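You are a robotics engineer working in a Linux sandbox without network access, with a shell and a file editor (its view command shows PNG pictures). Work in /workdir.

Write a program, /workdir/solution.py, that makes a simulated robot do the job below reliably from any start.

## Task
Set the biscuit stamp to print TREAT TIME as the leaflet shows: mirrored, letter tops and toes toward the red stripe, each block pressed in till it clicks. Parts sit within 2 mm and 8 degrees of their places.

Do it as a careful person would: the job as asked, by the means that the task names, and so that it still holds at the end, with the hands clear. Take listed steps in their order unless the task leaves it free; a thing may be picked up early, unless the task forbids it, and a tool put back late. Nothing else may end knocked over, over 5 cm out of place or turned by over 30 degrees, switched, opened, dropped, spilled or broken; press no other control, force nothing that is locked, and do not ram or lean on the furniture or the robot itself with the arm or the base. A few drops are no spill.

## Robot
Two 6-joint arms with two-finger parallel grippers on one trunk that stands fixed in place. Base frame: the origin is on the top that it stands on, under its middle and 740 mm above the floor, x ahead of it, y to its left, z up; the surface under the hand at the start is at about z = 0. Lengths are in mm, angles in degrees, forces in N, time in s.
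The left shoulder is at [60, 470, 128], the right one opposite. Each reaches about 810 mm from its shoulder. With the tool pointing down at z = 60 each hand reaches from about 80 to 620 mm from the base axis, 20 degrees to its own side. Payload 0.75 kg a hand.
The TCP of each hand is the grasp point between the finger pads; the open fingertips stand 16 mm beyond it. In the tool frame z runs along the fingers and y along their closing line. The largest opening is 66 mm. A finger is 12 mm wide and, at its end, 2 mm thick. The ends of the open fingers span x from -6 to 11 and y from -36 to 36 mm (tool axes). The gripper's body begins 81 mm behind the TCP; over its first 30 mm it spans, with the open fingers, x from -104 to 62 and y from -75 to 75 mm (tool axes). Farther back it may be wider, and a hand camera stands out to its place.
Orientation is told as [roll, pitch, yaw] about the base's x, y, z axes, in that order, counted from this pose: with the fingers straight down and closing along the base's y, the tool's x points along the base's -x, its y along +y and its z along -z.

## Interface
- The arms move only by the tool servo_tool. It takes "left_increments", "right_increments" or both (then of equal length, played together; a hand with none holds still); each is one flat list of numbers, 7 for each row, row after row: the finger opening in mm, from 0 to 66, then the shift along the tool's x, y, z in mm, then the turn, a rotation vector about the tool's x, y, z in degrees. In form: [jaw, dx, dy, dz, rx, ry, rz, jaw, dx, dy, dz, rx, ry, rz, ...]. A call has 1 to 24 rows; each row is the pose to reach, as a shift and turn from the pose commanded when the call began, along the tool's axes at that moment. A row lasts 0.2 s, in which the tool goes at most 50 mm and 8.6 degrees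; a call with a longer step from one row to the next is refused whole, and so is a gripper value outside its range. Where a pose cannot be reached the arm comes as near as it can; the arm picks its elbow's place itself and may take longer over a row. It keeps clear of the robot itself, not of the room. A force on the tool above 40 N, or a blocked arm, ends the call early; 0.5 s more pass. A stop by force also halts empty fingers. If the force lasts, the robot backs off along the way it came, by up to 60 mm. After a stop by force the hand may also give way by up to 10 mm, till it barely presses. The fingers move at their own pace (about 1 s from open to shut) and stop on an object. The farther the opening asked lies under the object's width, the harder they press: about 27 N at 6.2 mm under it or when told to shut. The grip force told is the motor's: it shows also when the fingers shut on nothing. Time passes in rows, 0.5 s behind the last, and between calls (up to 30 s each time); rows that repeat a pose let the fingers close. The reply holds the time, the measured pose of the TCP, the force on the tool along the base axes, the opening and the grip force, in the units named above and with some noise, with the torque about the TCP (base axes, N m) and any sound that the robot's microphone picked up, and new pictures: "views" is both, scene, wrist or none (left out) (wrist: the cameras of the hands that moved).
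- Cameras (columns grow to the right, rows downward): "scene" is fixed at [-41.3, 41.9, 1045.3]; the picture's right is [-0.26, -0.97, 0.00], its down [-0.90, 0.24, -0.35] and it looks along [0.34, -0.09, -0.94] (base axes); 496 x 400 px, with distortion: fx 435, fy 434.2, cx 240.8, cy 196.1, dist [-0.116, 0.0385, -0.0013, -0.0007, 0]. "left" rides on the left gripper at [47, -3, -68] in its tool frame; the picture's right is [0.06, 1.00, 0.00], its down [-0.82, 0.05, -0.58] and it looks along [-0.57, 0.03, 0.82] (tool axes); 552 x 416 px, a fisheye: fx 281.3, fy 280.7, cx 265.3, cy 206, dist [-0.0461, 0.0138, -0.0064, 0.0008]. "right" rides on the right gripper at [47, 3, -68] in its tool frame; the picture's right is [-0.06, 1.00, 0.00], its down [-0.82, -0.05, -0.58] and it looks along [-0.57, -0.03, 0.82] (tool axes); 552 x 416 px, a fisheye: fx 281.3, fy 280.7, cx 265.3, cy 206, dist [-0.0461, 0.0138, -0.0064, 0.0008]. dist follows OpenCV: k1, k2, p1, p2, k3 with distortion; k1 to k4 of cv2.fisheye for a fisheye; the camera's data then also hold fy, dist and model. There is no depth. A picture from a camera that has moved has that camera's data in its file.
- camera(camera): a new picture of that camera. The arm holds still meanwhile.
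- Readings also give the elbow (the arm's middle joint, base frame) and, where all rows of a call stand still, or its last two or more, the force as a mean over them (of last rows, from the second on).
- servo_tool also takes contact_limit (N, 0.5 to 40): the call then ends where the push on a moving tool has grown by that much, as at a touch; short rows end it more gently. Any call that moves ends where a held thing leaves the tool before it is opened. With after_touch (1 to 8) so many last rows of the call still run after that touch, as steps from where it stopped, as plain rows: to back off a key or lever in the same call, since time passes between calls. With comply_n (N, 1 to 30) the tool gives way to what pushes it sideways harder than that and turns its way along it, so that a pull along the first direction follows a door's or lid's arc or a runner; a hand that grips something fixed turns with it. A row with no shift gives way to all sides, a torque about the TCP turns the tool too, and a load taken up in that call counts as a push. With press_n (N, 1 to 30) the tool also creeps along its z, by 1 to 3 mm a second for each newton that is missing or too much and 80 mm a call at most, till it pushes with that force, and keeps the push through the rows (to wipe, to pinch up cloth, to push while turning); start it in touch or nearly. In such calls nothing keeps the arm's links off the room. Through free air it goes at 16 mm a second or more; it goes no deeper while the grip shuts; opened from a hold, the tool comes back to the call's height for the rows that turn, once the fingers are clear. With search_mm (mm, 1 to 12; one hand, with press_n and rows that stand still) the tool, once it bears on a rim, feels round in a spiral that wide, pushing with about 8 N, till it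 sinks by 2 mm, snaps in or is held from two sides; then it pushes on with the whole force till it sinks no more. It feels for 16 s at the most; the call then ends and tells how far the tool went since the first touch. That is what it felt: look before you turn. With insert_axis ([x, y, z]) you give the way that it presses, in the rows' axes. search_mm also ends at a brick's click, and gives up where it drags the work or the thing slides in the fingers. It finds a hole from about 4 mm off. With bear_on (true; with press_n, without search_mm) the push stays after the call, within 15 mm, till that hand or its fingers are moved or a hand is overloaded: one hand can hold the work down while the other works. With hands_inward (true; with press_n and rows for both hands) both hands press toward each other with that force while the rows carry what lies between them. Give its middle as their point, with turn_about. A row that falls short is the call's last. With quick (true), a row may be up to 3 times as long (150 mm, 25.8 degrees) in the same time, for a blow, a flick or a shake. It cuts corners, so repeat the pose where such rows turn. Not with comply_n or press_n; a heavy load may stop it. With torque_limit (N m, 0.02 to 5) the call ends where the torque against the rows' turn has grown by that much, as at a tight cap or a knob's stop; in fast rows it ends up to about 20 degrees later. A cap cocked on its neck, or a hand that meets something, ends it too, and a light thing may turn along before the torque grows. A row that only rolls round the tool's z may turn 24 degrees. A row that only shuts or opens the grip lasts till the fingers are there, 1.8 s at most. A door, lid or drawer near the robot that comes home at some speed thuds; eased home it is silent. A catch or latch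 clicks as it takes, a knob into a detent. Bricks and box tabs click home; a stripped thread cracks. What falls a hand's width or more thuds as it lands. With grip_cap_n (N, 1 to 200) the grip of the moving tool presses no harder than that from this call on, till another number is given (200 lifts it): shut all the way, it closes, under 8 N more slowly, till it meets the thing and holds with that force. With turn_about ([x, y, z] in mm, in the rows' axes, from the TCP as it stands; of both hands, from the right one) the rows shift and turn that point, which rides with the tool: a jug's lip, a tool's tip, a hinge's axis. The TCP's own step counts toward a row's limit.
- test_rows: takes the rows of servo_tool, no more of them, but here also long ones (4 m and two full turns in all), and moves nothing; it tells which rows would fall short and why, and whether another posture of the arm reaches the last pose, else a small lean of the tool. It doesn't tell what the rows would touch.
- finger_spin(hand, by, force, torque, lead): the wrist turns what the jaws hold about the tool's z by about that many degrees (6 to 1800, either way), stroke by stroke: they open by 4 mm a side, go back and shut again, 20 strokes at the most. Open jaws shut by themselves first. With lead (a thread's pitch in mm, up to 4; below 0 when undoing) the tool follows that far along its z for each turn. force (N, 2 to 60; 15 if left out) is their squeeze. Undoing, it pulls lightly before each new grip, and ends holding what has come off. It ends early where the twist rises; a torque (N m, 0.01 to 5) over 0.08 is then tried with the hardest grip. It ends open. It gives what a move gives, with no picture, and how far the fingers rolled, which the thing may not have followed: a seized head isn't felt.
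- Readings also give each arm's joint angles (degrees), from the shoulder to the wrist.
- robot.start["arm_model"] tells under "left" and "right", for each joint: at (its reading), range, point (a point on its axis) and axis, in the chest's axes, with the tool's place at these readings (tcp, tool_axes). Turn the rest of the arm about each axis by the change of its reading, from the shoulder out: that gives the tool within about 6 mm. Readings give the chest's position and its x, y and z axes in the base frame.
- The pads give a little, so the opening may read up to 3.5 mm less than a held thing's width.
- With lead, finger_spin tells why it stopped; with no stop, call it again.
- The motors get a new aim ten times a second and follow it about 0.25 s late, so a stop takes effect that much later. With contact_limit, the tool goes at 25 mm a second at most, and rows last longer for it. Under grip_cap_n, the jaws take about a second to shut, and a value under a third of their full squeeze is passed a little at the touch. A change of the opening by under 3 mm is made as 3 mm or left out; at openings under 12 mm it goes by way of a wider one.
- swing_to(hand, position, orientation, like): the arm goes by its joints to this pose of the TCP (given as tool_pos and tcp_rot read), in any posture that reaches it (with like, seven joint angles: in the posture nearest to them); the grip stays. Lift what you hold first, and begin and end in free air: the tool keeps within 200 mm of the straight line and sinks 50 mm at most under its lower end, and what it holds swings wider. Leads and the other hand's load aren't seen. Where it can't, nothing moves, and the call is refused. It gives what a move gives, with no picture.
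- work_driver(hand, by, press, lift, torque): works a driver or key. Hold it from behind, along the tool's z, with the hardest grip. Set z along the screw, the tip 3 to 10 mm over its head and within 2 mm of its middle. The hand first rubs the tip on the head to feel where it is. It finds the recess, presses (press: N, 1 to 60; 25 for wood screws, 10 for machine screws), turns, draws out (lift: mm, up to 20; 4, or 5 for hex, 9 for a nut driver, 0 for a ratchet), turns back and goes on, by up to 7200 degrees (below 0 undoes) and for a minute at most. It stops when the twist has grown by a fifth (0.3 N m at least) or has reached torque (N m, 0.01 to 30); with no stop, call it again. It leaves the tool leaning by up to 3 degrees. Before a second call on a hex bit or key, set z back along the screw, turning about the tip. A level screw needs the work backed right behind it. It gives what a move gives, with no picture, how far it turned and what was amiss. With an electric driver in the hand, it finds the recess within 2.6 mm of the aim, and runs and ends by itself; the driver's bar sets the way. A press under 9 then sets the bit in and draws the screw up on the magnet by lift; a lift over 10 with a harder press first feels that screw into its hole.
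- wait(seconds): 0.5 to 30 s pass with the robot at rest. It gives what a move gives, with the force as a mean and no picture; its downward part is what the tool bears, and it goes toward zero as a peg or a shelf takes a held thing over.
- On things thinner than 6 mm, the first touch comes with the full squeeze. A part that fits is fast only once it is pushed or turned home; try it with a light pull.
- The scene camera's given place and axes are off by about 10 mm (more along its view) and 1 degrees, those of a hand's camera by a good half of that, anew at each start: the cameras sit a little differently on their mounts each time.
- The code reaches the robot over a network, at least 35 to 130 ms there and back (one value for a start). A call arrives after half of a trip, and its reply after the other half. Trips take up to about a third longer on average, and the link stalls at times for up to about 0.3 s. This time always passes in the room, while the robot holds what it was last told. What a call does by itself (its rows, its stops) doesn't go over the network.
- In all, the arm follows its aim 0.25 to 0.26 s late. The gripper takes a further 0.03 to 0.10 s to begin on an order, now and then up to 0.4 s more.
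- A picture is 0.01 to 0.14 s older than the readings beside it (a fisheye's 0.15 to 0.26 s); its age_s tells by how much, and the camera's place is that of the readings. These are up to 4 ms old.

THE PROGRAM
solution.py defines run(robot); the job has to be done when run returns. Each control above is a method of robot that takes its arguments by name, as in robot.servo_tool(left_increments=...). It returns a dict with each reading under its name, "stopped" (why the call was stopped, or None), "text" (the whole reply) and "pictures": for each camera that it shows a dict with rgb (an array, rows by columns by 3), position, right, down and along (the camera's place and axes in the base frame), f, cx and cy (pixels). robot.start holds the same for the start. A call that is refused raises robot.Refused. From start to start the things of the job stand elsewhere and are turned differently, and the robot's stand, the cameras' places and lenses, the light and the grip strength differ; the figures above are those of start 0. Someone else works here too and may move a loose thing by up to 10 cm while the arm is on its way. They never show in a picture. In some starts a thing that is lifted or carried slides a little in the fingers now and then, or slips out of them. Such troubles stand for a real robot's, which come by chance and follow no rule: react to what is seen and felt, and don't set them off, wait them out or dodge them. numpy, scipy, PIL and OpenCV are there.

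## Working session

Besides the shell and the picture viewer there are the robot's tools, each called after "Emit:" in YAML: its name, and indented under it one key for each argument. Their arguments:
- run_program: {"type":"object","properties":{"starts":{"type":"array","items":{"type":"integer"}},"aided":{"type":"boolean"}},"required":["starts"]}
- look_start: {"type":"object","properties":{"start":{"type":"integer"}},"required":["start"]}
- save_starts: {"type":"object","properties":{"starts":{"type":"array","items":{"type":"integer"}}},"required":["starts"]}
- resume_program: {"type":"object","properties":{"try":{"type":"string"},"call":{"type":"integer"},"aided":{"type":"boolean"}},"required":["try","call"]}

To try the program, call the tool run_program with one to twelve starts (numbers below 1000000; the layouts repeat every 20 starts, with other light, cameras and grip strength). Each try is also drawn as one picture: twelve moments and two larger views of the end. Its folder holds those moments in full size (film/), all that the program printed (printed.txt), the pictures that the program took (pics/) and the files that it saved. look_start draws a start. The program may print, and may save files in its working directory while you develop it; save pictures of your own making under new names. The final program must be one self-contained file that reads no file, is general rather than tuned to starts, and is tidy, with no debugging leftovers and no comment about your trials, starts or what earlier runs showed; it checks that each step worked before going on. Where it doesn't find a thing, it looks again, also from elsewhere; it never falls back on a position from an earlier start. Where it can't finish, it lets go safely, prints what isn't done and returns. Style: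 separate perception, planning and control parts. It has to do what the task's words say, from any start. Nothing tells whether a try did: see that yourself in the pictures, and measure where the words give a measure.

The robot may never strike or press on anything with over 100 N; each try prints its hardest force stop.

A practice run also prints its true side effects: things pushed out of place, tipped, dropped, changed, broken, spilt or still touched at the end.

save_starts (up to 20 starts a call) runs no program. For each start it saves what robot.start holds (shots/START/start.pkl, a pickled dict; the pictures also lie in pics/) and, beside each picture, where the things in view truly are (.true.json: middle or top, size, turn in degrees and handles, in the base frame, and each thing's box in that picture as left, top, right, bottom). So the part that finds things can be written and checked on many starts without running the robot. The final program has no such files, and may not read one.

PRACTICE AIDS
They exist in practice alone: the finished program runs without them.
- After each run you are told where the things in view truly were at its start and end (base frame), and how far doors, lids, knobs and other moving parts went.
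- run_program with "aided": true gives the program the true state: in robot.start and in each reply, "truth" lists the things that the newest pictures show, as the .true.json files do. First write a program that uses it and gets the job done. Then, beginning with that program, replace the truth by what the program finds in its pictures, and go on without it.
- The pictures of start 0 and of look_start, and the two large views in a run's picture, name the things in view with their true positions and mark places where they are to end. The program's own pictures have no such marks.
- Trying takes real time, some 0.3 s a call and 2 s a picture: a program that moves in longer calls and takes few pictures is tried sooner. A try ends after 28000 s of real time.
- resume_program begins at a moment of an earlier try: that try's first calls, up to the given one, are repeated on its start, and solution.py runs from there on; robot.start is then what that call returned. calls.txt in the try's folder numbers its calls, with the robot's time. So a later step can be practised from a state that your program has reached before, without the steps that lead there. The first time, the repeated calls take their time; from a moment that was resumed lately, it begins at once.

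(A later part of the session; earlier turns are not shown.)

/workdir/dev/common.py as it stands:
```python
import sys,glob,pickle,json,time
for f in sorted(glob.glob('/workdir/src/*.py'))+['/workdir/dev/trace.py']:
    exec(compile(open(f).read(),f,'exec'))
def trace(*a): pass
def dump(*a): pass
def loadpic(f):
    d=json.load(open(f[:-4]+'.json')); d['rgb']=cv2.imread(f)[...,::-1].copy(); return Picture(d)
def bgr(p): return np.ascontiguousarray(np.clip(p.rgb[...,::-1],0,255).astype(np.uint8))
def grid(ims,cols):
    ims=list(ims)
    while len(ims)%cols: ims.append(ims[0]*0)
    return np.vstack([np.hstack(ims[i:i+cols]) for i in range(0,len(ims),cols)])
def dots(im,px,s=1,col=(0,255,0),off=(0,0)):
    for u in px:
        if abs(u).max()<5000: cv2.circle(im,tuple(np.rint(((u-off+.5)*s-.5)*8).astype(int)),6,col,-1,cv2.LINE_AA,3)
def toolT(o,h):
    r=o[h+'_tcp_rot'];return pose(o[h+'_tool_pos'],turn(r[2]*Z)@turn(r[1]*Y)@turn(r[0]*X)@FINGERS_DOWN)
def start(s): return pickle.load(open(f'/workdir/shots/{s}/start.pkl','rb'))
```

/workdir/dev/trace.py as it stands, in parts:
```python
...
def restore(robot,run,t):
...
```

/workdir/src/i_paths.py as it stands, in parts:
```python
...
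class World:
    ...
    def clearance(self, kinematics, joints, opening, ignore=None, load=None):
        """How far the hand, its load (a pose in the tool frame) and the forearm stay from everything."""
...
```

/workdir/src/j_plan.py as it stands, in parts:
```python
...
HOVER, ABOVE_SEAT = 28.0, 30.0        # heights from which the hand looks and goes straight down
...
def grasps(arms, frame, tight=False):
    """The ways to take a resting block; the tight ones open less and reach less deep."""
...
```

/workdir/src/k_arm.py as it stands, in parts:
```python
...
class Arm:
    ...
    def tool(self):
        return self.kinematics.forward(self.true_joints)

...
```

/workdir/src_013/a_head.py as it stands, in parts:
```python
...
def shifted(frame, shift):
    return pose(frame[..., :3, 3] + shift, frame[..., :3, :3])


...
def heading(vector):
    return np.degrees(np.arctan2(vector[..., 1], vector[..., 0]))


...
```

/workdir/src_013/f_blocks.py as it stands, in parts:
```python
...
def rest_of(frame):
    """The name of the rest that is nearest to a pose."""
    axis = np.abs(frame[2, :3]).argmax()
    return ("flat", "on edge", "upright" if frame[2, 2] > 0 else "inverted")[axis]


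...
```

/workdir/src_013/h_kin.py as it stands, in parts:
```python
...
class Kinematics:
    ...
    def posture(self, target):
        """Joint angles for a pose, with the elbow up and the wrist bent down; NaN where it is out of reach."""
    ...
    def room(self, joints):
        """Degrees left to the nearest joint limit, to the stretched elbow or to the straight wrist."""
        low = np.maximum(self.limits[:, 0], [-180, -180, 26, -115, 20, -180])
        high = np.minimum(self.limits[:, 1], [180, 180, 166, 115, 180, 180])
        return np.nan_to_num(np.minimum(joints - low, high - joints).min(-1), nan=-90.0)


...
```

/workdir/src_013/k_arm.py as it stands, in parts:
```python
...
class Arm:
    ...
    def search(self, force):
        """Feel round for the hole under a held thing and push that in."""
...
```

```bash
cd /workdir && awk '$1<=700' runs/018_start9/out.txt | grep -v "calview\|   at \|  dip\|pushed\|snap\|mark\|glyph\| bar " | grep -v "identify.* -[01]\.[0-9]* whole" | cut -c1-140
```

```text
42 cal left [ 0.    0.77 -1.38 -0.87 -3.29  2.64 -0.58 -0.06 -0.38] [249.51 -71.32  43.  ] -89.77
79 cal right [-1.92 -0.7   0.91  2.46 -0.16 -0.31 -0.7  -0.34 -0.12] [239.04 -74.31  43.  ] -91.02
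79 -- 0 set 0 sure 0 unsure  cpu 10
108 -- 0 set 0 sure 14 unsure  cpu 10
110   identify [191.32  51.74] on edge [189.7   56.46  21.69] 0.85 whole True
110   identify [191.32 111.74] flat [191.42 109.84  23.23] 0.98 whole True
110   identify [158.82 166.74] flat [163.41 170.07  23.15] 0.93 whole True
110 -- 0 set 3 sure 11 unsure  cpu 11
114 -- 0 set 3 sure 10 unsure  cpu 12
126   identify [ 360.98 -118.02] flat [ 364.14 -125.92   21.24] 0.94 whole False
126   identify [393.48 -60.52] flat [389.66 -60.93  21.68] 0.95 whole True
126   identify [463.48 -53.02] flat [475.28 -41.37   8.58] 0.03 whole False
126   identify [315.98 -20.52] flat [312.39 -23.48  21.7 ] 0.98 whole True
126   identify [410.98   6.98] flat [410.99  -6.35  20.63] 0.8 whole False
126   identify [335.98  26.98] flat [333.42  20.71  21.45] 0.91 whole True
126 -- 0 set 6 sure 7 unsure  cpu 14
130   identify [ 319.08 -146.17] flat [ 318.12 -151.01   20.52] 0.98 whole False
130   identify [ 364.08 -121.17] flat [ 363.4  -127.22   21.87] 0.96 whole True
130   identify [204.08 -56.17] flat [195.75 -59.13  20.43] 0.03 whole False
130 -- 0 set 7 sure 6 unsure  cpu 15
133   identify [ 324.17 -147.79] flat [ 317.95 -151.85   21.7 ] 0.97 whole True
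133 -- 0 set 8 sure 5 unsure  cpu 16
136 -- 0 set 8 sure 4 unsure  cpu 17
140   identify [411.94   2.17] flat [409.71  -0.88  22.17] 0.95 whole True
140 -- 0 set 9 sure 3 unsure  cpu 17
144   identify [ 254.33 -384.43] flat [ 254.86 -385.83   21.37] 0.97 whole True
144   identify [ 316.83 -344.43] flat [ 316.72 -348.89   21.05] 0.97 whole True
144 -- 0 set 11 sure 1 unsure  cpu 19
149   identify [ 183.59 -409.42] on edge [ 181.98 -409.34   12.2 ] 0.9 whole True
149 -- 0 set 12 sure 0 unsure  cpu 20
149 PLAN right flat None [ 363.4  -127.22   21.87] width 24.0 lean -40 yaw -228 att 0
154   refit [ 364.27 -126.23   21.69] moved [ 0.87  0.99 -0.19] 0.48 rating 0.94 0.94
159 -- 0 set 11 sure 0 unsure held cpu 21
160   held [ 2.77 -0.76 14.36] moved [-0.97 -0.76  1.32] [ 0.04 -0.37  0.18] rating 1.06 0.64
160  SETDOWN upright [ 392.24 -177.05   26.5 ] lean 40 yaw -260 onward True cost 67.68
171 -- 0 set 12 sure 0 unsure  cpu 22
171 PLAN right upright T [ 392.5  -178.29   26.5 ] width 24.0 lean 0 yaw -260 att 1
176   refit [ 391.72 -177.13   28.37] moved [-0.78  1.16  1.87] 1.52 rating 0.88 1.0
182 -- 0 set 11 sure 0 unsure held cpu 24
183   held [ 2.96 -0.52 11.78] moved [-0.22 -0.52  0.63] [ 0.42  1.03 -0.34] rating 1.64 0.86
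204 SEAT 10 T ('T', False) [(0.99, 'T', 0), (0.84, 'I', 0)] clicked True
204 -- 1 set 11 sure 0 unsure  cpu 24
204 PLAN right flat None [ 254.86 -385.83   21.37] width 24.0 lean -40 yaw -73 att 0
208   refit [ 254.68 -386.37   21.  ] moved [-0.18 -0.54 -0.37] 0.36 rating 0.98 1.0
215 -- 1 set 10 sure 0 unsure held cpu 25
216   held [ 3.79 -0.54 12.24] moved [ 0.18 -0.54 -0.28] [-0.1  -2.29  0.19] rating 1.55 0.73
216  SETDOWN upright [ 285.83 -255.17   26.5 ] lean 40 yaw -20 onward True cost 81.24
227 -- 1 set 11 sure 0 unsure  cpu 26
227 PLAN right upright M [ 287.08 -255.12   26.5 ] width 24.0 lean 0 yaw -20 att 1
231   refit [ 288.95 -256.82   28.13] moved [ 1.87 -1.7   1.63] 0.27 rating 0.75 0.81
237 -- 1 set 10 sure 0 unsure held cpu 28
237   held [ 3.03 -0.39 14.72] moved [-0.46 -0.39  1.6 ] [-0.02 -0.98 -0.24] rating 1.32 0.68
255 SEAT 2 M ('M', False) [(0.97, 'M', 0), (0.68, 'M', 1)] clicked True
255 -- 2 set 10 sure 0 unsure  cpu 28
255 PLAN left flat None [163.41 170.07  23.15] width 24.0 lean -40 yaw -126 att 0
267   refit [164.53 170.48  23.02] moved [ 1.12  0.41 -0.13] 0.44 rating 0.96 1.0
272 -- 2 set 9 sure 0 unsure held cpu 29
273   held [ 3.88 -0.82 14.28] moved [-0.31 -0.82  0.98] [-0.12 -1.04 -0.25] rating 1.6 0.83
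273  SETDOWN upright [233.29 165.83  26.5 ] lean 40 yaw -120 onward True cost 77.91
284 -- 2 set 10 sure 0 unsure  cpu 30
284 PLAN left upright T [234.2  166.53  26.5 ] width 24.0 lean 0 yaw -120 att 1
288   refit [234.55 164.44  28.8 ] moved [ 0.36 -2.09  2.3 ] 0.86 rating 0.98 1.0
293 -- 2 set 9 sure 0 unsure held cpu 30
294   held [ 3.78 -0.81 12.7 ] moved [-0.12 -0.81  0.62] [ 0.25  0.76 -0.22] rating 1.74 0.83
311 SEAT 4 T ('T', False) [(0.98, 'T', 0), (0.83, 'I', 0)] clicked True
311 -- 3 set 9 sure 0 unsure  cpu 31
311 PLAN left flat None [191.42 109.84  23.23] width 24.0 lean -40 yaw 70 att 0
320   refit [190.32 108.76  20.44] moved [-1.1  -1.08 -2.79] 0.33 rating 0.98 1.0
327 -- 3 set 8 sure 0 unsure held cpu 33
328   held [ 3.49 -0.82 13.68] moved [ 0.02 -0.82  0.24] [ 0.19 -4.89 -0.48] rating 0.79 0.64
328  SETDOWN upright [318.67 -95.73  26.5 ] lean 40 yaw 80 onward True cost 91.64
334   identify [314.22 -67.01] flat [314.84 -66.23  21.04] 0.95 whole False
334 -- 3 set 8 sure 1 unsure held cpu 35
335  SETDOWN upright [318.67 -95.73  26.5 ] lean 40 yaw 80 onward True cost 61.14
337   identify [315.12 -66.62] flat [314.81 -66.23  21.31] 0.94 whole False
337 -- 3 set 8 sure 1 unsure held cpu 35
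339  SETDOWN upright [333.67 -96.    26.5 ] lean 40 yaw 80 onward True cost 61.62
341   identify [326.75 -67.86] flat [315.44 -66.29  21.81] 0.94 whole False
341 -- 3 set 8 sure 1 unsure held cpu 36
342  SETDOWN upright [333.67 -96.    26.5 ] lean 40 yaw 80 onward True cost 61.0
344   identify [321.73 -68.3 ] flat [315.19 -66.05  20.99] 0.95 whole False
344 -- 3 set 8 sure 1 unsure held cpu 37
345  SETDOWN upright [333.67 -96.    26.5 ] lean 40 yaw 80 onward True cost 61.06
347   identify [324.85 -66.34] flat [315.41 -66.14  21.72] 0.94 whole False
347 -- 3 set 8 sure 1 unsure held cpu 38
349  SETDOWN upright [333.67 -96.    26.5 ] lean 40 yaw 80 onward True cost 61.09
351   identify [321.52 -67.14] flat [315.25 -66.07  21.83] 0.94 whole False
351 -- 3 set 8 sure 1 unsure held cpu 38
352  SETDOWN upright [333.67 -96.    26.5 ] lean 40 yaw 80 onward True cost 61.03
354   identify [322.7  -66.61] flat [315.27 -66.13  21.26] 0.95 whole False
354 -- 3 set 8 sure 1 unsure held cpu 39
355  SETDOWN upright [333.67 -96.    26.5 ] lean 40 yaw 80 onward True cost 60.98
357   identify [324.09 -65.72] flat [315.31 -66.05  21.25] 0.94 whole False
357 -- 3 set 8 sure 1 unsure held cpu 40
370 -- 3 set 8 sure 1 unsure  cpu 40
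380   identify [341.22 -83.97] upright [330.1  -94.2   27.78] 0.57 whole True
380   identify [311.22 -61.47] flat [311.33 -66.49  21.4 ] 0.86 whole True
380 -- 3 set 9 sure 1 unsure  cpu 40
380 PLAN left flat None [311.33 -66.49  21.4 ] width 24.0 lean -40 yaw -112 att 0
389   refit [312.6  -64.52  21.15] moved [ 1.27  1.97 -0.25] 0.88 rating 0.53 0.9
394 -- 3 set 8 sure 0 unsure held cpu 41
395   held [ 4.75 -0.8  13.41] moved [ 0.17 -0.8   0.34] [-0.   -1.21 -0.76] rating 1.48 0.84
395  SETDOWN upright [247.58 125.57  26.5 ] lean 40 yaw -120 onward True cost 83.33
406 -- 3 set 9 sure 0 unsure  cpu 42
406 PLAN left upright paw [247.92 126.13  26.5 ] width 24.0 lean 0 yaw -119 att 1
410   refit [248.17 123.71  28.16] moved [ 0.25 -2.42  1.66] 0.84 rating 0.98 1.0
418 -- 3 set 8 sure 0 unsure held cpu 42
418   held [ 2.96 -0.8  13.94] moved [-0.41 -0.8   0.48] [-0.17 -0.09 -0.55] rating 1.77 0.88
436 SEAT 0 paw ('paw', False) [(0.99, 'paw', 0), (0.38, 'bone', 0)] clicked True
436 -- 4 set 8 sure 0 unsure  cpu 43
436 PLAN left flat None [409.71  -0.88  22.17] width 24.0 lean -40 yaw -81 att 0
440   refit [410.58  -0.25  21.56] moved [ 0.86  0.64 -0.61] 0.25 rating 0.96 1.0
447 -- 4 set 7 sure 0 unsure held cpu 44
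448   held [ 3.46 -0.66 12.51] moved [-0.38 -0.66  0.91] [ 0.14 -1.25 -0.41] rating 1.75 0.95
448  SETDOWN upright [366.85  83.44  26.5 ] lean 40 yaw -180 onward True cost 82.29
459 -- 4 set 8 sure 0 unsure  cpu 44
459 PLAN left upright I [366.94  84.46  26.5 ] width 24.0 lean 0 yaw -179 att 1
463   refit [365.19  84.3   28.36] moved [-1.75 -0.16  1.86] 0.52 rating 0.89 1.0
468 -- 4 set 7 sure 0 unsure held cpu 44
469   held [ 3.17 -0.95 14.05] moved [-0.53 -0.95  1.94] [-0.15 -0.51 -0.36] rating 1.42 0.73
500 SEAT 3 I ('I', False) [(1.0, 'I', 0), (0.83, 'T', 1)] clicked True
500 -- 5 set 7 sure 0 unsure  cpu 45
500 PLAN left flat None [333.42  20.71  21.45] width 24.0 lean -40 yaw -167 att 0
506   refit [334.72  22.06  21.35] moved [ 1.29  1.34 -0.1 ] 1.41 rating 0.97 1.0
512 -- 5 set 6 sure 0 unsure held cpu 46
513   held [ 4.82 -0.87 14.83] moved [ 0.4  -0.87  0.85] [ 0.09 -2.22  0.04] rating 1.66 0.88
513  SETDOWN flat [336.15  43.98  20.5 ] lean -38 yaw -160 onward True cost 1024.7
521 -- 5 set 7 sure 0 unsure  cpu 46
521 PLAN left flat E [335.26  44.01  20.5 ] width 24.0 lean -40 yaw -160 att 1
523   refit [336.53  44.06  21.52] moved [1.27 0.05 1.02] 0.46 rating 0.97 0.98
530 -- 5 set 6 sure 0 unsure held cpu 47
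530   held [ 3.88 -0.86 14.05] moved [-0.45 -0.86  0.89] [ 0.07 -0.53 -0.29] rating 1.5 0.79
530  SETDOWN upright [277.58 125.03  26.5 ] lean 40 yaw -140 onward True cost 74.22
541 -- 5 set 7 sure 0 unsure  cpu 48
541 PLAN left upright E [277.31 125.13  26.5 ] width 24.0 lean 0 yaw -140 att 2
545   refit [276.98 123.44  28.52] moved [-0.34 -1.69  2.02] 0.87 rating 0.91 0.83
550 -- 5 set 6 sure 0 unsure held cpu 48
551   held [ 3.25 -0.9  13.71] moved [-0.34 -0.9   1.49] [-0.26 -0.4  -0.3 ] rating 1.23 0.64
583 SEAT 1 E ('E', False) [(0.96, 'E', 0), (0.57, 'R', 0)] clicked True
583 -- 6 set 6 sure 0 unsure  cpu 49
583 PLAN right flat None [ 316.72 -348.89   21.05] width 24.0 lean 32 yaw 52 att 0
592   refit [ 317.56 -349.06   22.53] moved [ 0.84 -0.16  1.48] 0.43 rating 0.97 1.0
599 -- 6 set 5 sure 0 unsure held cpu 49
599   held [ 2.91 -0.52 13.1 ] moved [-0.36 -0.52  0.8 ] [ 0.06  0.85 -0.07] rating 1.88 0.93
599  SETDOWN upright [ 316.18 -235.71   26.5 ] lean -48 yaw -220 onward True cost 85.06
605   held [ 2.5  -0.88 13.01] moved [-0.41 -0.36 -0.09] [-0.04  0.49  0.  ] rating 1.38 0.8
611 -- 6 set 6 sure 0 unsure  cpu 50
611 PLAN right upright None [ 316.23 -236.02   26.5 ] width 24.0 lean 0 yaw -220 att 1
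615   refit [ 319.06 -238.93   28.31] moved [ 2.83 -2.91  1.81] 0.62 rating 0.89 0.84
620 -- 6 set 5 sure 0 unsure held cpu 50
621   held [ 3.89 -0.66 14.09] moved [ 0.08 -0.66  0.58] [ 0.11  0.14 -0.16] rating 1.51 0.76
638 SEAT 8 E ('E', False) [(0.96, 'E', 0), (0.52, 'R', 0)] clicked True
638 -- 7 set 5 sure 0 unsure  cpu 51
638 PLAN right flat None [ 317.95 -151.85   21.7 ] width 24.0 lean 0 yaw 49 att 0
642   refit [ 317.92 -151.53   22.21] moved [-0.03  0.33  0.51] 0.63 rating 0.97 1.0
642   identify [ 201.65 -113.98] flat [ 199.15 -122.33   20.59] 0.32 whole False
642   identify [339.15 -88.98] upright [330.49 -93.55  26.61] 0.78 whole False
647 -- 7 set 4 sure 1 unsure held cpu 52
648   held [ 2.22 -0.56 14.22] moved [ 0.81 -0.56  0.75] [ 0.07  0.25 -0.21] rating 1.68 0.84
648  SETDOWN flat [ 318.31 -115.73   20.5 ] lean 0 yaw -260 onward True cost 1038.68
652   held [ 2.38 -0.55 13.97] moved [ 0.16  0.01 -0.25] [0.08 0.16 0.05] rating 1.5 0.76
655 TROUBLE the block met something on its way down
658 -- 7 set 4 sure 1 unsure held cpu 53
659   held [ 3.57 -0.42  9.3 ] moved [ 1.35  0.14 -4.93] [  0.02 -16.66  -0.37] rating 1.16 0.56
659  SETDOWN flat [318.67 -95.73  20.5 ] lean 0 yaw -260 onward True cost 1028.33
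661   held [ 3.26 -0.55  9.7 ] moved [ 1.03  0.01 -4.52] [  0.16 -19.59  -0.21] rating 1.03 0.61
661   identify [339.58 -93.78] inverted [337.35 -87.16  22.62] 0.92 whole False
661 -- 7 set 4 sure 1 unsure held cpu 54
662   held [ 2.39 -0.59 10.27] moved [ 0.17 -0.04 -3.95] [  0.03 -29.85  -0.1 ] rating 1.4 0.89
662  SETDOWN flat [318.67 -95.73  20.5 ] lean 30 yaw -180 onward True cost 1036.38
667   held [ 2.48 -0.82 10.3 ] moved [ 0.08 -0.23  0.03] [ 0.06 -0.61  0.04] rating 1.41 0.82
667   identify [341.32 -85.67] inverted [332.81 -89.52  25.85] 0.97 whole False
667 -- 7 set 4 sure 1 unsure held cpu 55
668   held [ 2.45 -0.84 10.3 ] moved [-0.03 -0.01  0.  ] [ 0.1  -0.33  0.01] rating 1.43 0.84
668  SETDOWN flat [318.67 -95.73  20.5 ] lean 31 yaw -180 onward True cost 1028.89
671   held [ 2.48 -0.84 10.22] moved [ 0.03 -0.   -0.08] [ 0.06 -0.38  0.05] rating 1.43 0.82
671   identify [342.72 -85.63] inverted [332.82 -89.45  26.2 ] 0.97 whole False
671 -- 7 set 4 sure 1 unsure held cpu 55
672   held [ 2.4  -0.85 10.26] moved [-0.08 -0.01  0.04] [ 0.09 -0.36  0.01] rating 1.45 0.82
672  SETDOWN flat [318.67 -95.73  20.5 ] lean 31 yaw -180 onward True cost 1029.7
674   held [ 2.39 -0.86 10.23] moved [-0.02 -0.01 -0.03] [ 0.03 -0.7   0.07] rating 1.52 0.84
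674   identify [203.64 -91.28] inverted [216.46 -99.87  22.45] 0.26 whole False
674   identify [343.64 -88.78] upright [332.29 -89.6   28.08] 0.84 whole False
674 -- 7 set 4 sure 1 unsure held cpu 56
675   held [ 2.39 -0.86 10.2 ] moved [ 0.   -0.   -0.03] [ 0.1  -0.34 -0.02] rating 1.5 0.84
675  SETDOWN flat [318.67 -95.73  20.5 ] lean 32 yaw -180 onward True cost 1030.46
678   held [ 2.37 -0.87 10.19] moved [-0.02 -0.01 -0.01] [ 0.06 -0.38  0.01] rating 1.49 0.84
678   identify [343.06 -87.49] upright [332.33 -89.54  28.35] 0.84 whole False
678 -- 7 set 4 sure 1 unsure held cpu 57
679   held [ 2.44 -0.86 10.08] moved [ 0.07  0.01 -0.12] [ 0.09 -0.4  -0.04] rating 1.56 0.89
679  SETDOWN flat [318.67 -95.73  20.5 ] lean 32 yaw -180 onward True cost 1031.57
681   held [ 2.37 -0.86 10.1 ] moved [-0.07 -0.    0.02] [ 0.02 -0.6   0.04] rating 1.54 0.89
681   identify [341.73 -87.55] inverted [333.02 -89.2   25.45] 0.92 whole False
681 -- 7 set 4 sure 1 unsure held cpu 58
682   held [ 2.36 -0.87 10.06] moved [-0.01 -0.   -0.04] [ 0.03 -0.75  0.04] rating 1.54 0.89
682  SETDOWN flat [318.67 -95.73  20.5 ] lean 32 yaw -180 onward True cost 1034.14
684   held [ 2.27 -0.88 10.1 ] moved [-0.09 -0.01  0.04] [ 0.08 -0.47 -0.03] rating 1.58 0.89
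684   identify [341.78 -85.35] inverted [333.16 -89.19  25.19] 0.96 whole False
684 -- 7 set 4 sure 1 unsure held cpu 59
686   held [ 2.23 -0.87 10.09] moved [-0.04  0.01 -0.01] [ 0.01 -0.35  0.03] rating 1.6 0.89
691 -- 7 set 4 sure 1 unsure  cpu 59
694   identify [332.45 -85.8 ] upright [334.82 -87.53  30.34] 0.62 whole True
694   identify [297.45 -68.3 ] on edge [303.73 -69.52  25.97] 0.74 whole True
694 -- 7 set 4 sure 2 unsure  cpu 60
697   identify [330.18 -83.31] upright [334.37 -87.09  28.47] 0.68 whole True
697   identify [292.68 -68.31] on edge [303.82 -69.01  25.65] 0.66 whole True
697 -- 7 set 4 sure 2 unsure  cpu 60
```

```bash
cd /workdir && awk '$1>=694 && $1<=1030' runs/018_start9/out.txt | grep -v "calview\|   at \|  dip\|pushed\|snap\|mark\|glyph\| bar " | grep -v "identify.* -[01]\.[0-9]* whole" | cut -c1-140 | head -50; ls runs/018_start9/dbg | wc -l; cat dbg.py; cat dev/t25.py
```

```text
694   identify [332.45 -85.8 ] upright [334.82 -87.53  30.34] 0.62 whole True
694   identify [297.45 -68.3 ] on edge [303.73 -69.52  25.97] 0.74 whole True
694 -- 7 set 4 sure 2 unsure  cpu 60
697   identify [330.18 -83.31] upright [334.37 -87.09  28.47] 0.68 whole True
697   identify [292.68 -68.31] on edge [303.82 -69.01  25.65] 0.66 whole True
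697 -- 7 set 4 sure 2 unsure  cpu 60
701   identify [335.78 -87.77] upright [333.86 -88.46  27.84] 0.7 whole True
701   identify [295.78 -60.27] on edge [303.88 -70.64  25.74] 0.9 whole True
701 -- 7 set 5 sure 1 unsure  cpu 61
701 PLAN right flat None [312.39 -23.48  21.7 ] width 24.0 lean 0 yaw -237 att 0
704   refit [313.06 -22.84  22.37] moved [0.67 0.64 0.67] 0.75 rating 0.91 0.84
710 -- 7 set 4 sure 0 unsure held cpu 61
710   held [ 3.3  -0.5  13.85] moved [-0.48 -0.5   0.52] [ 0.05  0.02 -0.23] rating 1.61 0.84
710  SETDOWN flat [ 332.96 -135.99   20.5 ] lean 0 yaw -260 onward True cost 1036.38
713   held [ 2.94 -0.62 14.88] moved [-0.36 -0.12  1.03] [-0.12 -0.41  0.16] rating 1.71 0.84
713   identify [341.02 -77.99] inverted [336.75 -89.    22.31] 0.54 whole False
719 -- 7 set 5 sure 1 unsure  cpu 62
719 PLAN right flat None [ 332.03 -136.16   20.5 ] width 24.0 lean -40 yaw -80 att 1
728   refit [ 331.75 -135.17   22.09] moved [-0.28  0.99  1.59] 0.28 rating 0.9 0.92
728   identify [343.63 -91.43] upright [335.   -89.27  24.84] 0.49 whole False
728 -- 7 set 5 sure 1 unsure  cpu 63
728 PLAN right flat R [ 331.75 -135.17   22.09] width 24.0 lean -40 yaw -80 att 2
730   refit [ 331.54 -134.83   22.38] moved [-0.21  0.34  0.29] 0.45 rating 0.95 0.98
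730   identify [344.97 -91.25] upright [335.02 -89.46  25.1 ] 0.55 whole False
730 -- 7 set 5 sure 1 unsure  cpu 64
730 PLAN right flat R [ 331.54 -134.83   22.38] width 24.0 lean -40 yaw -80 att 3
733   refit [ 331.46 -134.39   22.54] moved [-0.08  0.44  0.16] 0.4 rating 0.93 0.97
733   identify [343.17 -89.67] upright [334.67 -88.91  25.41] 0.54 whole False
733 -- 7 set 5 sure 1 unsure  cpu 65
733 PLAN right on edge None [303.88 -70.64  25.74] width 17.0 lean -20 yaw -83 att 0
736   refit [302.49 -67.74  26.39] moved [-1.38  2.9   0.64] 0.65 rating 0.92 1.0
736   identify [337.75 -85.64] upright [333.04 -86.83  28.3 ] 0.87 whole False
736 -- 7 set 5 sure 1 unsure  cpu 66
736 PLAN right on edge paw [302.49 -67.74  26.39] width 17.0 lean -20 yaw -82 att 1
739   refit [302.79 -67.22  26.79] moved [0.29 0.53 0.4 ] 0.59 rating 0.95 1.0
739   identify [334.78 -82.83] upright [333.27 -86.59  28.45] 0.89 whole False
739 -- 7 set 5 sure 1 unsure  cpu 67
739 PLAN right on edge paw [302.79 -67.22  26.79] width 17.0 lean -20 yaw -82 att 2
742   refit [302.5  -67.58  26.42] moved [-0.29 -0.36 -0.36] 0.59 rating 0.95 1.0
742   identify [334.4  -82.84] upright [333.08 -86.79  28.23] 0.88 whole False
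742 -- 7 set 5 sure 1 unsure  cpu 67
742 PLAN right on edge paw [302.5  -67.58  26.42] width 17.0 lean -20 yaw -82 att 3
744   refit [302.7  -67.52  26.56] moved [0.2  0.05 0.13] 0.48 rating 0.91 1.0
744   identify [334.82 -82.68] upright [333.16 -86.53  28.57] 0.9 whole False
744 -- 7 set 5 sure 1 unsure  cpu 68
744 PLAN right on edge None [189.7   56.46  21.69] width 17.0 lean 0 yaw -4 att 0
750   refit [188.36  61.78  19.97] moved [-1.34  5.31 -1.72] 0.12 rating 0.22 0.65
750   identify [195.24  56.48] flat [188.67  58.44  22.22] 0.97 whole True
756 -- 7 set 4 sure 0 unsure held cpu 70
757   held [ 2.64 -0.5  13.08] moved [-0.02 -0.5   0.57] [-0.12 -0.57 -0.56] rating 1.77 0.9
187
import sys,cv2,glob,numpy as np
# usage: dbg.py out cols files...
fs=sys.argv[3:];cols=int(sys.argv[2]);ims=[cv2.imread(f) for f in fs]
while len(ims)%cols: ims.append(ims[0]*0)
im=np.vstack([np.hstack(ims[i:i+cols]) for i in range(0,len(ims),cols)])
cv2.imwrite(sys.argv[1],im)
exec(open('/workdir/dev/common.py').read())
for s in range(20):
    class R: start=start(s)
    j=Job(R); W=j.world; th=json.load(open(f'shots/{s}/pics/000_scene.true.json'))['things']
    W.bar=W.board=level_pose(*[t for t in th if t['name']=='stamp bar'][0]['centre'][:2],-90)
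    for b in [t for t in th if t['name']=='type block']:
        h=b['foot_top_z'][1]-b['foot_top_z'][0]; r='flat' if h<20 else 'on edge' if b['tilt']==90 else 'upright' if b['tilt']<45 else 'inverted'
        out=''
        for yaw in range(0,180,15):
            o=Block(pose([*b['centre'][:2],b['foot_top_z'][0]+RESTS[r][1]],turn(yaw*Z)@RESTS[r][0]),True); W.blocks=[o]
            ok=False
            for g in [*grasps(j.arms,o.frame),*grasps(j.arms,o.frame,True)]:
                T=g.tool(o.frame)
                if effort(g.arm,T,0)<np.inf and has_room(W,g,T,o)[0]: ok=True;break
            out+='.' if ok else 'X'
        if 'X' in out: print(s,b['centre'],b['foot_top_z'],carry(inverse(W.bar),b['centre']),out)
```

```bash
cd /workdir && awk '$1>=140' runs/018_start3/out.txt | grep  "PLAN\|SETDOWN\|SEAT\|TROUBLE" | cut -c1-140 | tail -42
```

```text
614 PLAN right upright R [366.11 -41.61  26.5 ] width 24.0 lean 0 yaw -240 att 4
645 SEAT 9 R ('R', False) [(0.97, 'R', 0), (0.57, 'M', 1)] clicked True
645 PLAN right flat None [429.51 -70.12  21.59] width 24.0 lean 32 yaw -117 att 0
661  SETDOWN upright [441.93 -61.54  26.5 ] lean -48 yaw -20 onward True cost 67.93
673 PLAN right upright None [442.55 -60.82  26.5 ] width 24.0 lean 0 yaw -20 att 1
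700 SEAT 4 T ('T', False) [(0.97, 'T', 0), (0.81, 'I', 0)] clicked True
700 PLAN right on edge None [155.2  139.27  13.16] width 17.0 lean -20 yaw -244 att 0
704 PLAN right flat None [ 383.67 -110.32   20.5 ] width 24.0 lean 0 yaw 22 att 0
716  SETDOWN flat [366.9  -41.66  20.5 ] lean 1 yaw 0 onward True cost 1041.34
724 PLAN left flat None [367.26 -41.19  20.5 ] width 24.0 lean 32 yaw -180 att 1
743  SETDOWN upright [366.8   18.34  26.5 ] lean -48 yaw -140 onward True cost 64.74
754 PLAN left upright None [365.64  17.66  26.5 ] width 24.0 lean 0 yaw -140 att 2
792 SEAT 3 I ('I', False) [(0.99, 'I', 0), (0.83, 'T', 1)] clicked True
792 PLAN right flat None [ 191.67 -298.5    20.  ] width 24.0 lean 0 yaw 82 att 0
806  SETDOWN flat [ 202.1  -161.93   20.5 ] lean 0 yaw -240 onward True cost 1050.32
815 PLAN right flat None [ 202.41 -161.75   20.5 ] width 24.0 lean -40 yaw -240 att 1
825  SETDOWN upright [ 202.03 -121.93   26.5 ] lean 40 yaw -240 onward True cost 63.88
838 PLAN right upright bone [ 202.98 -121.67   26.5 ] width 24.0 lean 0 yaw -240 att 2
868 SEAT 5 bone ('bone', False) [(0.99, 'bone', 0), (0.66, 'T', 0)] clicked True
868 PLAN left flat None [458.88 107.1   21.95] width 24.0 lean -20 yaw -4 att 0
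883  SETDOWN flat [366.64 118.34  20.5 ] lean -21 yaw 0 onward True cost 1041.34
891 PLAN left flat None [366.88 118.76  20.5 ] width 24.0 lean 32 yaw 0 att 1
901  SETDOWN upright [381.64 118.36  26.5 ] lean -48 yaw 60 onward True cost 68.36
913 PLAN left upright None [382.55 117.58  26.5 ] width 24.0 lean 0 yaw 60 att 2
941 SEAT 0 paw ('paw', False) [(0.97, 'paw', 0), (0.4, 'bone', 0)] clicked True
941 PLAN left on edge None [156.37 140.53  11.67] width 25.0 lean -20 yaw 25 att 1
946 PLAN right on edge None [154.6  138.83  13.15] width 17.0 lean -20 yaw -245 att 2
957 PLAN left on edge None [156.24 139.68  12.29] width 17.0 lean 20 yaw -64 att 3
969 PLAN left on edge None [154.88 139.08  13.42] width 17.0 lean 0 yaw -62 att 4
979  SETDOWN on edge [201.77  38.07  24.  ] lean 1 yaw -20 onward True cost 1042.47
988 PLAN left on edge None [201.59  36.77  24.  ] width 17.0 lean -40 yaw -20 att 5
998  SETDOWN upright [201.8   18.07  26.5 ] lean 40 yaw -140 onward True cost 68.78
998 TROUBLE there is no clear way for the left arm
1002  SETDOWN upright [201.8   18.07  26.5 ] lean 40 yaw -140 onward True cost 71.98
1002 TROUBLE there is no clear way for the left arm
1006  SETDOWN upright [201.8   18.07  26.5 ] lean 40 yaw -140 onward True cost 73.86
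1006 TROUBLE there is no clear way for the left arm
1010  SETDOWN upright [201.8   18.07  26.5 ] lean 40 yaw -140 onward True cost 75.76
1010 TROUBLE there is no clear way for the left arm
1014  SETDOWN upright [366.87 -21.66  26.5 ] lean 40 yaw 60 onward True cost 77.49
1025 PLAN right upright T [365.57 -22.9   26.5 ] width 24.0 lean 0 yaw -210 att 6
1060 SEAT 10 T ('T', False) [(0.98, 'T', 0), (0.8, 'I', 0)] clicked True
```

```bash
cd /workdir && cat > dev/t34.py <<'E'
exec(open('/workdir/dev/ld.py').read())
j=restore(None,sys.argv[1],float(sys.argv[2])); W=j.world
for b in W.blocks:
    print(b.position,rest_of(b.frame),b.sure,b.attempts,heading(b.frame[:3,0]),heading(b.frame[:3,2]))
    if not b.sure: continue
    for tight in (0,1):
      for g in grasps(j.arms,b.frame,tight):
        T=g.tool(b.frame); k=g.arm.kinematics; q=k.posture(T); q2=k.posture(shifted(T,HOVER*Z))
        if k.room(q)>-15:
            print(g.arm.hand,tight,g.width,'lean',round(np.degrees(np.arcsin(T[2,0]))),'yaw',round(heading(T[:3,1])-90),q.round(0),'room',k.room(q).round(1),k.room(q2).round(1),'clear',[W.clearance(k,k.posture(shifted(T,u*Z)),g.opening,b)[0].round(1) for u in(3,HOVER)])
print(j.arms[1].kinematics.limits, j.arms[1].kinematics.shoulder, W.board[:3,3])
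E
python dev/t34.py 018_start9 1029
```

```text
[ 181.07 -409.04   11.46] on edge True 1 -93.41702557797396 176.58297442167827
right 0 17.0 lean 0 yaw -183 [  28.  -30.  160.   -0.   50. -149.] room 6.1 9.6 clear [np.float64(-24.7), np.float64(-24.7)]
right 0 17.0 lean -20 yaw -183 [  17.  -12.  150.    8.   61. -165.] room 10.2 11.4 clear [np.float64(-5.1), np.float64(-3.9)]
right 0 17.0 lean 20 yaw -183 [  56.  -43.  170.  -24.   46. -105.] room -3.5 0.6 clear [np.float64(-31.8), np.float64(-28.0)]
right 0 17.0 lean -40 yaw -183 [  12.    5.  139.   10.   74. -171.] room 4.0 5.2 clear [np.float64(-2.8), np.float64(9.8)]
right 0 17.0 lean 32 yaw -183 [ 85. -41. 174. -41.  54. -65.] room -7.8 -3.8 clear [np.float64(-48.8), np.float64(-45.0)]
right 0 17.0 lean -48 yaw -183 [  11.   12.  136.   11.   80. -172.] room 2.6 3.7 clear [np.float64(-2.8), np.float64(10.0)]
right 0 17.0 lean 0 yaw -3 [ 26. -28. 159.   0.  49.  29.] room 7.1 10.5 clear [np.float64(-14.7), np.float64(-5.6)]
right 0 17.0 lean -20 yaw -3 [ 52. -43. 169. -23.  45.  70.] room -2.7 1.4 clear [np.float64(-29.0), np.float64(-17.2)]
right 0 17.0 lean 20 yaw -3 [ 16. -10. 149.   7.  61.  15.] room 17.5 19.9 clear [np.float64(-2.1), np.float64(6.5)]
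right 0 17.0 lean -40 yaw -3 [101. -34. 175. -46.  60. 135.] room -9.1 -5.5 clear [np.float64(-43.4), np.float64(-41.7)]
right 0 17.0 lean 32 yaw -3 [ 13.   0. 142.   9.  69.  11.] room 23.6 25.3 clear [np.float64(-2.7), np.float64(9.7)]
right 0 17.0 lean -48 yaw -3 [116. -19. 175. -47.  62. 157.] room -9.5 -7.0 clear [np.float64(-55.4), np.float64(-49.9)]
right 0 25.0 lean 0 yaw 87 [ 28. -28. 159.  -0.  49. -59.] room 7.1 10.6 clear [np.float64(-18.5), np.float64(-7.9)]
right 0 25.0 lean -20 yaw 87 [  -4.  -30.  163.   26.   50. -108.] room 2.6 6.1 clear [np.float64(-29.1), np.float64(-23.4)]
right 0 25.0 lean 20 yaw 87 [ 47. -14. 152. -15.  58. -30.] room 14.2 16.7 clear [np.float64(-13.7), np.float64(-3.6)]
right 0 25.0 lean -40 yaw 87 [ -32.  -15.  164.   40.   60. -149.] room 2.3 4.6 clear [np.float64(-39.3), np.float64(-24.4)]
right 0 25.0 lean 32 yaw 87 [ 54.  -4. 147. -19.  65. -21.] room 18.9 20.8 clear [np.float64(-10.4), np.float64(-3.5)]
right 0 25.0 lean -48 yaw 87 [ -40.   -5.  162.   42.   64. -159.] room 3.5 5.0 clear [np.float64(-40.0), np.float64(-26.8)]
right 0 25.0 lean 0 yaw -93 [ 25. -29. 159.   0.  49. 118.] room 6.6 10.0 clear [np.float64(-21.2), np.float64(-16.5)]
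right 0 25.0 lean -20 yaw -93 [ 46. -15. 153. -15.  59. 149.] room 13.4 16.1 clear [np.float64(-14.7), np.float64(-5.9)]
right 0 25.0 lean 20 yaw -93 [ -7. -30. 164.  26.  51.  68.] room 2.4 5.8 clear [np.float64(-31.8), np.float64(-23.9)]
right 0 25.0 lean -40 yaw -93 [ 56.   2. 145. -20.  71. 163.] room 12.4 14.9 clear [np.float64(-9.7), np.float64(-0.8)]
right 0 25.0 lean 32 yaw -93 [-25. -21. 164.  36.  56.  42.] room 1.9 4.7 clear [np.float64(-40.3), np.float64(-23.9)]
right 0 25.0 lean -48 yaw -93 [ 59.   9. 141. -21.  75. 166.] room 9.1 11.5 clear [np.float64(-4.0), np.float64(-1.0)]
right 1 17.0 lean 0 yaw -183 [  28.  -30.  160.   -0.   51. -149.] room 6.4 10.0 clear [np.float64(-24.7), np.float64(-24.7)]
right 1 17.0 lean -20 yaw -183 [  17.  -13.  149.    8.   62. -165.] room 10.4 11.5 clear [np.float64(-4.2), np.float64(-3.9)]
right 1 17.0 lean 20 yaw -183 [  56.  -44.  169.  -24.   47. -106.] room -3.1 1.1 clear [np.float64(-31.0), np.float64(-28.0)]
right 1 17.0 lean -40 yaw -183 [  12.    5.  139.   10.   75. -171.] room 4.1 5.3 clear [np.float64(1.2), np.float64(11.5)]
right 1 17.0 lean 32 yaw -183 [ 85. -42. 173. -40.  56. -66.] room -7.4 -3.4 clear [np.float64(-45.8), np.float64(-45.0)]
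right 1 17.0 lean -48 yaw -183 [  11.   11.  136.   11.   80. -172.] room 2.7 3.8 clear [np.float64(1.2), np.float64(11.7)]
right 1 17.0 lean 0 yaw -3 [ 26. -29. 159.   0.  50.  29.] room 7.4 10.9 clear [np.float64(-13.7), np.float64(-3.5)]
right 1 17.0 lean -20 yaw -3 [ 52. -43. 168. -23.  46.  70.] room -2.3 1.9 clear [np.float64(-26.1), np.float64(-14.2)]
right 1 17.0 lean 20 yaw -3 [ 16. -11. 148.   7.  62.  15.] room 17.7 20.2 clear [np.float64(1.7), np.float64(7.6)]
right 1 17.0 lean -40 yaw -3 [101. -35. 175. -45.  61. 134.] room -8.7 -5.1 clear [np.float64(-41.7), np.float64(-41.7)]
right 1 17.0 lean 32 yaw -3 [ 13.  -0. 142.   9.  69.  11.] room 23.7 25.5 clear [np.float64(1.4), np.float64(11.4)]
right 1 17.0 lean -48 yaw -3 [116. -21. 175. -46.  64. 155.] room -9.3 -6.6 clear [np.float64(-53.2), np.float64(-49.9)]
right 1 25.0 lean 0 yaw 87 [ 28. -28. 159.  -0.  50. -59.] room 7.5 11.0 clear [np.float64(-15.5), np.float64(-5.9)]
right 1 25.0 lean -20 yaw 87 [  -4.  -31.  163.   26.   51. -108.] room 3.0 6.5 clear [np.float64(-26.1), np.float64(-23.4)]
right 1 25.0 lean 20 yaw 87 [ 47. -14. 152. -15.  59. -30.] room 14.4 17.0 clear [np.float64(-10.7), np.float64(-0.4)]
right 1 25.0 lean -40 yaw 87 [ -32.  -16.  163.   40.   61. -148.] room 2.5 4.9 clear [np.float64(-35.5), np.float64(-23.8)]
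right 1 25.0 lean 32 yaw 87 [ 54.  -4. 147. -18.  66. -21.] room 19.1 21.0 clear [np.float64(-7.6), np.float64(-0.5)]
right 1 25.0 lean -48 yaw 87 [ -40.   -7.  162.   42.   64. -159.] room 3.6 5.2 clear [np.float64(-36.1), np.float64(-23.8)]
right 1 25.0 lean 0 yaw -93 [ 25. -29. 159.   0.  50. 118.] room 6.9 10.4 clear [np.float64(-17.7), np.float64(-16.5)]
right 1 25.0 lean -20 yaw -93 [ 46. -16. 152. -15.  60. 149.] room 13.7 16.4 clear [np.float64(-11.8), np.float64(-2.6)]
right 1 25.0 lean 20 yaw -93 [ -7. -30. 163.  26.  52.  69.] room 2.7 6.2 clear [np.float64(-28.8), np.float64(-23.9)]
right 1 25.0 lean -40 yaw -93 [ 56.   1. 145. -20.  71. 162.] room 12.7 15.2 clear [np.float64(-6.9), np.float64(2.4)]
right 1 25.0 lean 32 yaw -93 [-25. -22. 164.  36.  57.  43.] room 2.2 5.0 clear [np.float64(-36.4), np.float64(-23.9)]
right 1 25.0 lean -48 yaw -93 [ 59.   8. 141. -21.  76. 166.] room 9.4 11.8 clear [np.float64(-1.4), np.float64(2.0)]
[[-175.  175.]
 [-104.   70.]
 [   2.  178.]
 [-175.  175.]
 [-105.  126.]
 [-175.  175.]] [  60.1 -470.1  128.2] [239.04 -74.31  43.  ]
```

View /workdir/runs/018_start9/film.png

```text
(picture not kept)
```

```bash
cd /workdir && python - <<'E'
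import re,glob,numpy as np
num=lambda s:np.array(s.split(),float)
for f in sorted(glob.glob('runs/01[78]_start*/out.txt')):
    L=open(f,errors='ignore').read().splitlines(); o=[]
    for l in L:
        v=re.findall(r'\[(.*?)\]',l)
        if '  mark' in l and np.linalg.norm(num(v[0]))>1.2: o.append(f'{l.split()[0]}:mark{num(v[0]).round(0)}')
        if '  held' in l and float(l.split()[-1])>.6 and (np.linalg.norm(num(v[1]))>2.5 or np.linalg.norm(num(v[2]))>5): o.append(f'{l.split()[0]}:held{num(v[1]).round(0)}r{num(v[2])[1]:.0f}')
        if '  refit' in l and float(l.split()[-2])<.5: o.append(f'{l.split()[0]}:REFIT{l.split()[-2]}')
    print(f[5:-8],' '.join(o)[:900])
E
```

```text
017_start0 810:mark[ 1. -8.] 810:held[-1. -0.  6.]r2
017_start1 238:mark[0. 2.] 390:held[-2.  0.  2.]r3 650:held[0. 0. 0.]r5 678:held[ 0. -0.  1.]r6
017_start2 179:mark[0. 2.] 194:held[-0. -0.  5.]r-7 333:held[-0.  0.  5.]r1 488:mark[-1. -6.] 488:held[-0.  0.  4.]r1
017_start4 378:REFIT0.21 644:mark[-0.  2.] 744:held[-1.  0.  1.]r6
018_start10 280:mark[0. 2.] 823:REFIT-1.0
018_start11 212:held[-1. -1.  2.]r2 232:held[-1. -0.  6.]r-8 459:held[-1. -1.  2.]r2 534:mark[-0. -7.] 534:held[ 2. -1.  3.]r-2
018_start3 224:held[1. 0. 2.]r-12 243:held[1. 0. 2.]r-12 260:held[1. 0. 2.]r-11 476:held[-1. -0.  2.]r8 998:held[ 1.  0. -1.]r6 1002:mark[-0.  2.] 1020:mark[-0.  1.]
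018_start5 336:mark[0. 1.]
018_start6 180:REFIT-0.31 214:REFIT0.14
018_start7 234:mark[ 0. -8.] 234:held[ 2. -0.  3.]r-0 363:mark[-0. -3.] 429:mark[-0. -4.] 566:mark[0. 2.]
018_start8 236:held[ 0. -0.  6.]r-8 490:mark[ 1. -1.] 547:mark[-0. -2.]
018_start9 661:held[ 1.  0. -5.]r-20 662:held[ 0. -0. -4.]r-30 750:REFIT0.22 820:REFIT-1.0 910:held[ 0. -0.  4.]r-9 1014:mark[ 0. -1.]
```

```bash
cd /workdir && awk '$1>=756 && $1<=1030' runs/018_start9/out.txt | grep -v "calview\|   at \|  dip\|pushed\|snap\|mark\|glyph\| bar \|held" | grep -v "identify.* -[01]\.[0-9]* whole" | cut -c1-140 | head -50; python - <<'E'
import glob,cv2,numpy as np,re
L=[l for l in open('/workdir/runs/018_start9/out.txt',errors='ignore') if re.search(r'^\d+ (  identify|  refit|  held|SEAT)',l)]
fs=sorted(glob.glob('/workdir/runs/018_start9/dbg/*.jpg'))
print(len(L),len(fs))
sel=[f for l,f in zip(L,fs) if 'identify' in l and (int(l.split()[0]) in (380,642,661,694,697,701,713,728,736) and float(l.split('whole')[0].split()[-1])>.45) or 'refit' in l and int(l.split()[0]) in (389,750,820)]
ims=[cv2.imread(f) for f in sel]
while len(ims)%6: ims.append(ims[0]*0)
cv2.imwrite('/workdir/v/a.png',np.vstack([np.hstack(ims[i:i+6]) for i in range(0,len(ims),6)]))
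E
```

```text
757  SETDOWN flat [153.69 -92.8   20.5 ] lean 1 yaw -60 onward True cost 1044.92
766 -- 7 set 5 sure 0 unsure  cpu 70
766 PLAN right flat None [152.69 -93.37  20.5 ] width 24.0 lean -40 yaw -60 att 1
770   refit [153.56 -92.42  21.78] moved [0.87 0.95 1.28] 0.18 rating 0.97 1.0
777  SETDOWN upright [320.44   4.25  26.5 ] lean 40 yaw -60 onward True cost 78.55
783   identify [340.04 -86.18] inverted [336.92 -93.08  22.43] 0.7 whole False
788 -- 7 set 5 sure 1 unsure  cpu 72
788 PLAN right upright A [321.84   5.6   26.5 ] width 24.0 lean 0 yaw -60 att 2
792   refit [323.83   4.3   28.05] moved [ 1.99 -1.3   1.55] 0.28 rating 0.98 0.99
817 SEAT 7 A ('A', False) [(0.94, 'A', 0), (0.42, 'paw', 1)] clicked True
817 -- 8 set 4 sure 0 unsure  cpu 73
817 PLAN right flat None [389.66 -60.93  21.68] width 24.0 lean 0 yaw -110 att 0
820   refit [389.66 -60.93  21.68] moved [0. 0. 0.] 0.0 rating -1.0 0.0
820   identify [ 333.48 -106.09] flat [328.13 -90.71  20.63] 0.91 whole False
820 -- 8 set 3 sure 2 unsure  cpu 74
824   identify [335.77 -86.46] upright [334.02 -86.58  28.58] 0.96 whole True
824 -- 8 set 4 sure 0 unsure  cpu 74
824 PLAN right upright T [334.02 -86.58  28.58] width 17.0 lean 0 yaw -12 att 0
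828   refit [332.62 -88.13  29.23] moved [-1.4  -1.54  0.65] 1.12 rating 0.92 0.99
835  SETDOWN upright [379.01 -76.8   26.5 ] lean 2 yaw -20 onward True cost 41.52
838   identify [ 430.61 -101.58] flat [419.15 -96.17  20.44] 0.4 whole False
844 -- 8 set 4 sure 0 unsure  cpu 76
844 PLAN right upright T [378.9  -75.63  26.5 ] width 24.0 lean 0 yaw 70 att 1
848   refit [379.79 -75.7   28.14] moved [ 0.9  -0.07  1.64] 1.68 rating 0.87 0.99
878 SEAT 6 T ('T', False) [(0.99, 'T', 0), (0.84, 'I', 0)] clicked True
878 -- 9 set 3 sure 0 unsure  cpu 76
878 PLAN right flat R [ 331.46 -134.39   22.54] width 24.0 lean -40 yaw -80 att 4
882   refit [ 331.56 -135.23   22.  ] moved [ 0.1  -0.84 -0.53] 0.18 rating 0.98 1.0
888  SETDOWN upright [ 317.96 -135.72   26.5 ] lean 40 yaw -40 onward True cost 64.97
899 -- 9 set 3 sure 0 unsure  cpu 77
899 PLAN right upright R [ 318.05 -134.63   26.5 ] width 24.0 lean 0 yaw -40 att 5
902   refit [ 320.21 -136.17   27.81] moved [ 2.16 -1.54  1.31] 0.45 rating 0.85 0.82
910  SETDOWN upright [ 317.96 -135.72   26.5 ] lean 9 yaw -40 onward True cost 21.14
918 -- 9 set 3 sure 0 unsure  cpu 78
918 PLAN right on edge paw [302.7  -67.52  26.56] width 17.0 lean 0 yaw -82 att 4
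921   refit [302.36 -68.44  26.89] moved [-0.34 -0.92  0.34] 0.35 rating 0.96 1.0
927  SETDOWN on edge [349.02 -76.26  24.  ] lean 0 yaw -60 onward True cost 1034.22
936 -- 9 set 3 sure 0 unsure  cpu 80
936 PLAN right on edge None [ 181.98 -409.34   12.2 ] width 17.0 lean 20 yaw -4 att 0
940   refit [ 181.07 -409.04   11.46] moved [-0.91  0.3  -0.74] 0.85 rating 0.82 0.83
940 -- 9 set 3 sure 0 unsure  cpu 81
940 PLAN right on edge paw [349.92 -75.23  24.  ] width 17.0 lean -40 yaw -60 att 5
946   refit [350.72 -75.19  25.79] moved [0.8  0.03 1.79] 1.03 rating 0.96 0.93
953  SETDOWN upright [334.38 -56.    26.5 ] lean 40 yaw -60 onward True cost 61.5
964 -- 9 set 3 sure 0 unsure  cpu 82
964 PLAN right upright R [ 317.58 -135.04   26.5 ] width 24.0 lean 0 yaw -40 att 6
967   refit [ 316.47 -133.79   28.14] moved [-1.11  1.24  1.64] 0.56 rating 0.85 0.77
999 SEAT 9 R ('R', False) [(0.98, 'R', 0), (0.59, 'M', 1)] clicked True
999 -- 10 set 2 sure 0 unsure  cpu 83
999 PLAN right upright paw [335.21 -55.56  26.5 ] width 24.0 lean 0 yaw 30 att 6
187 187
```

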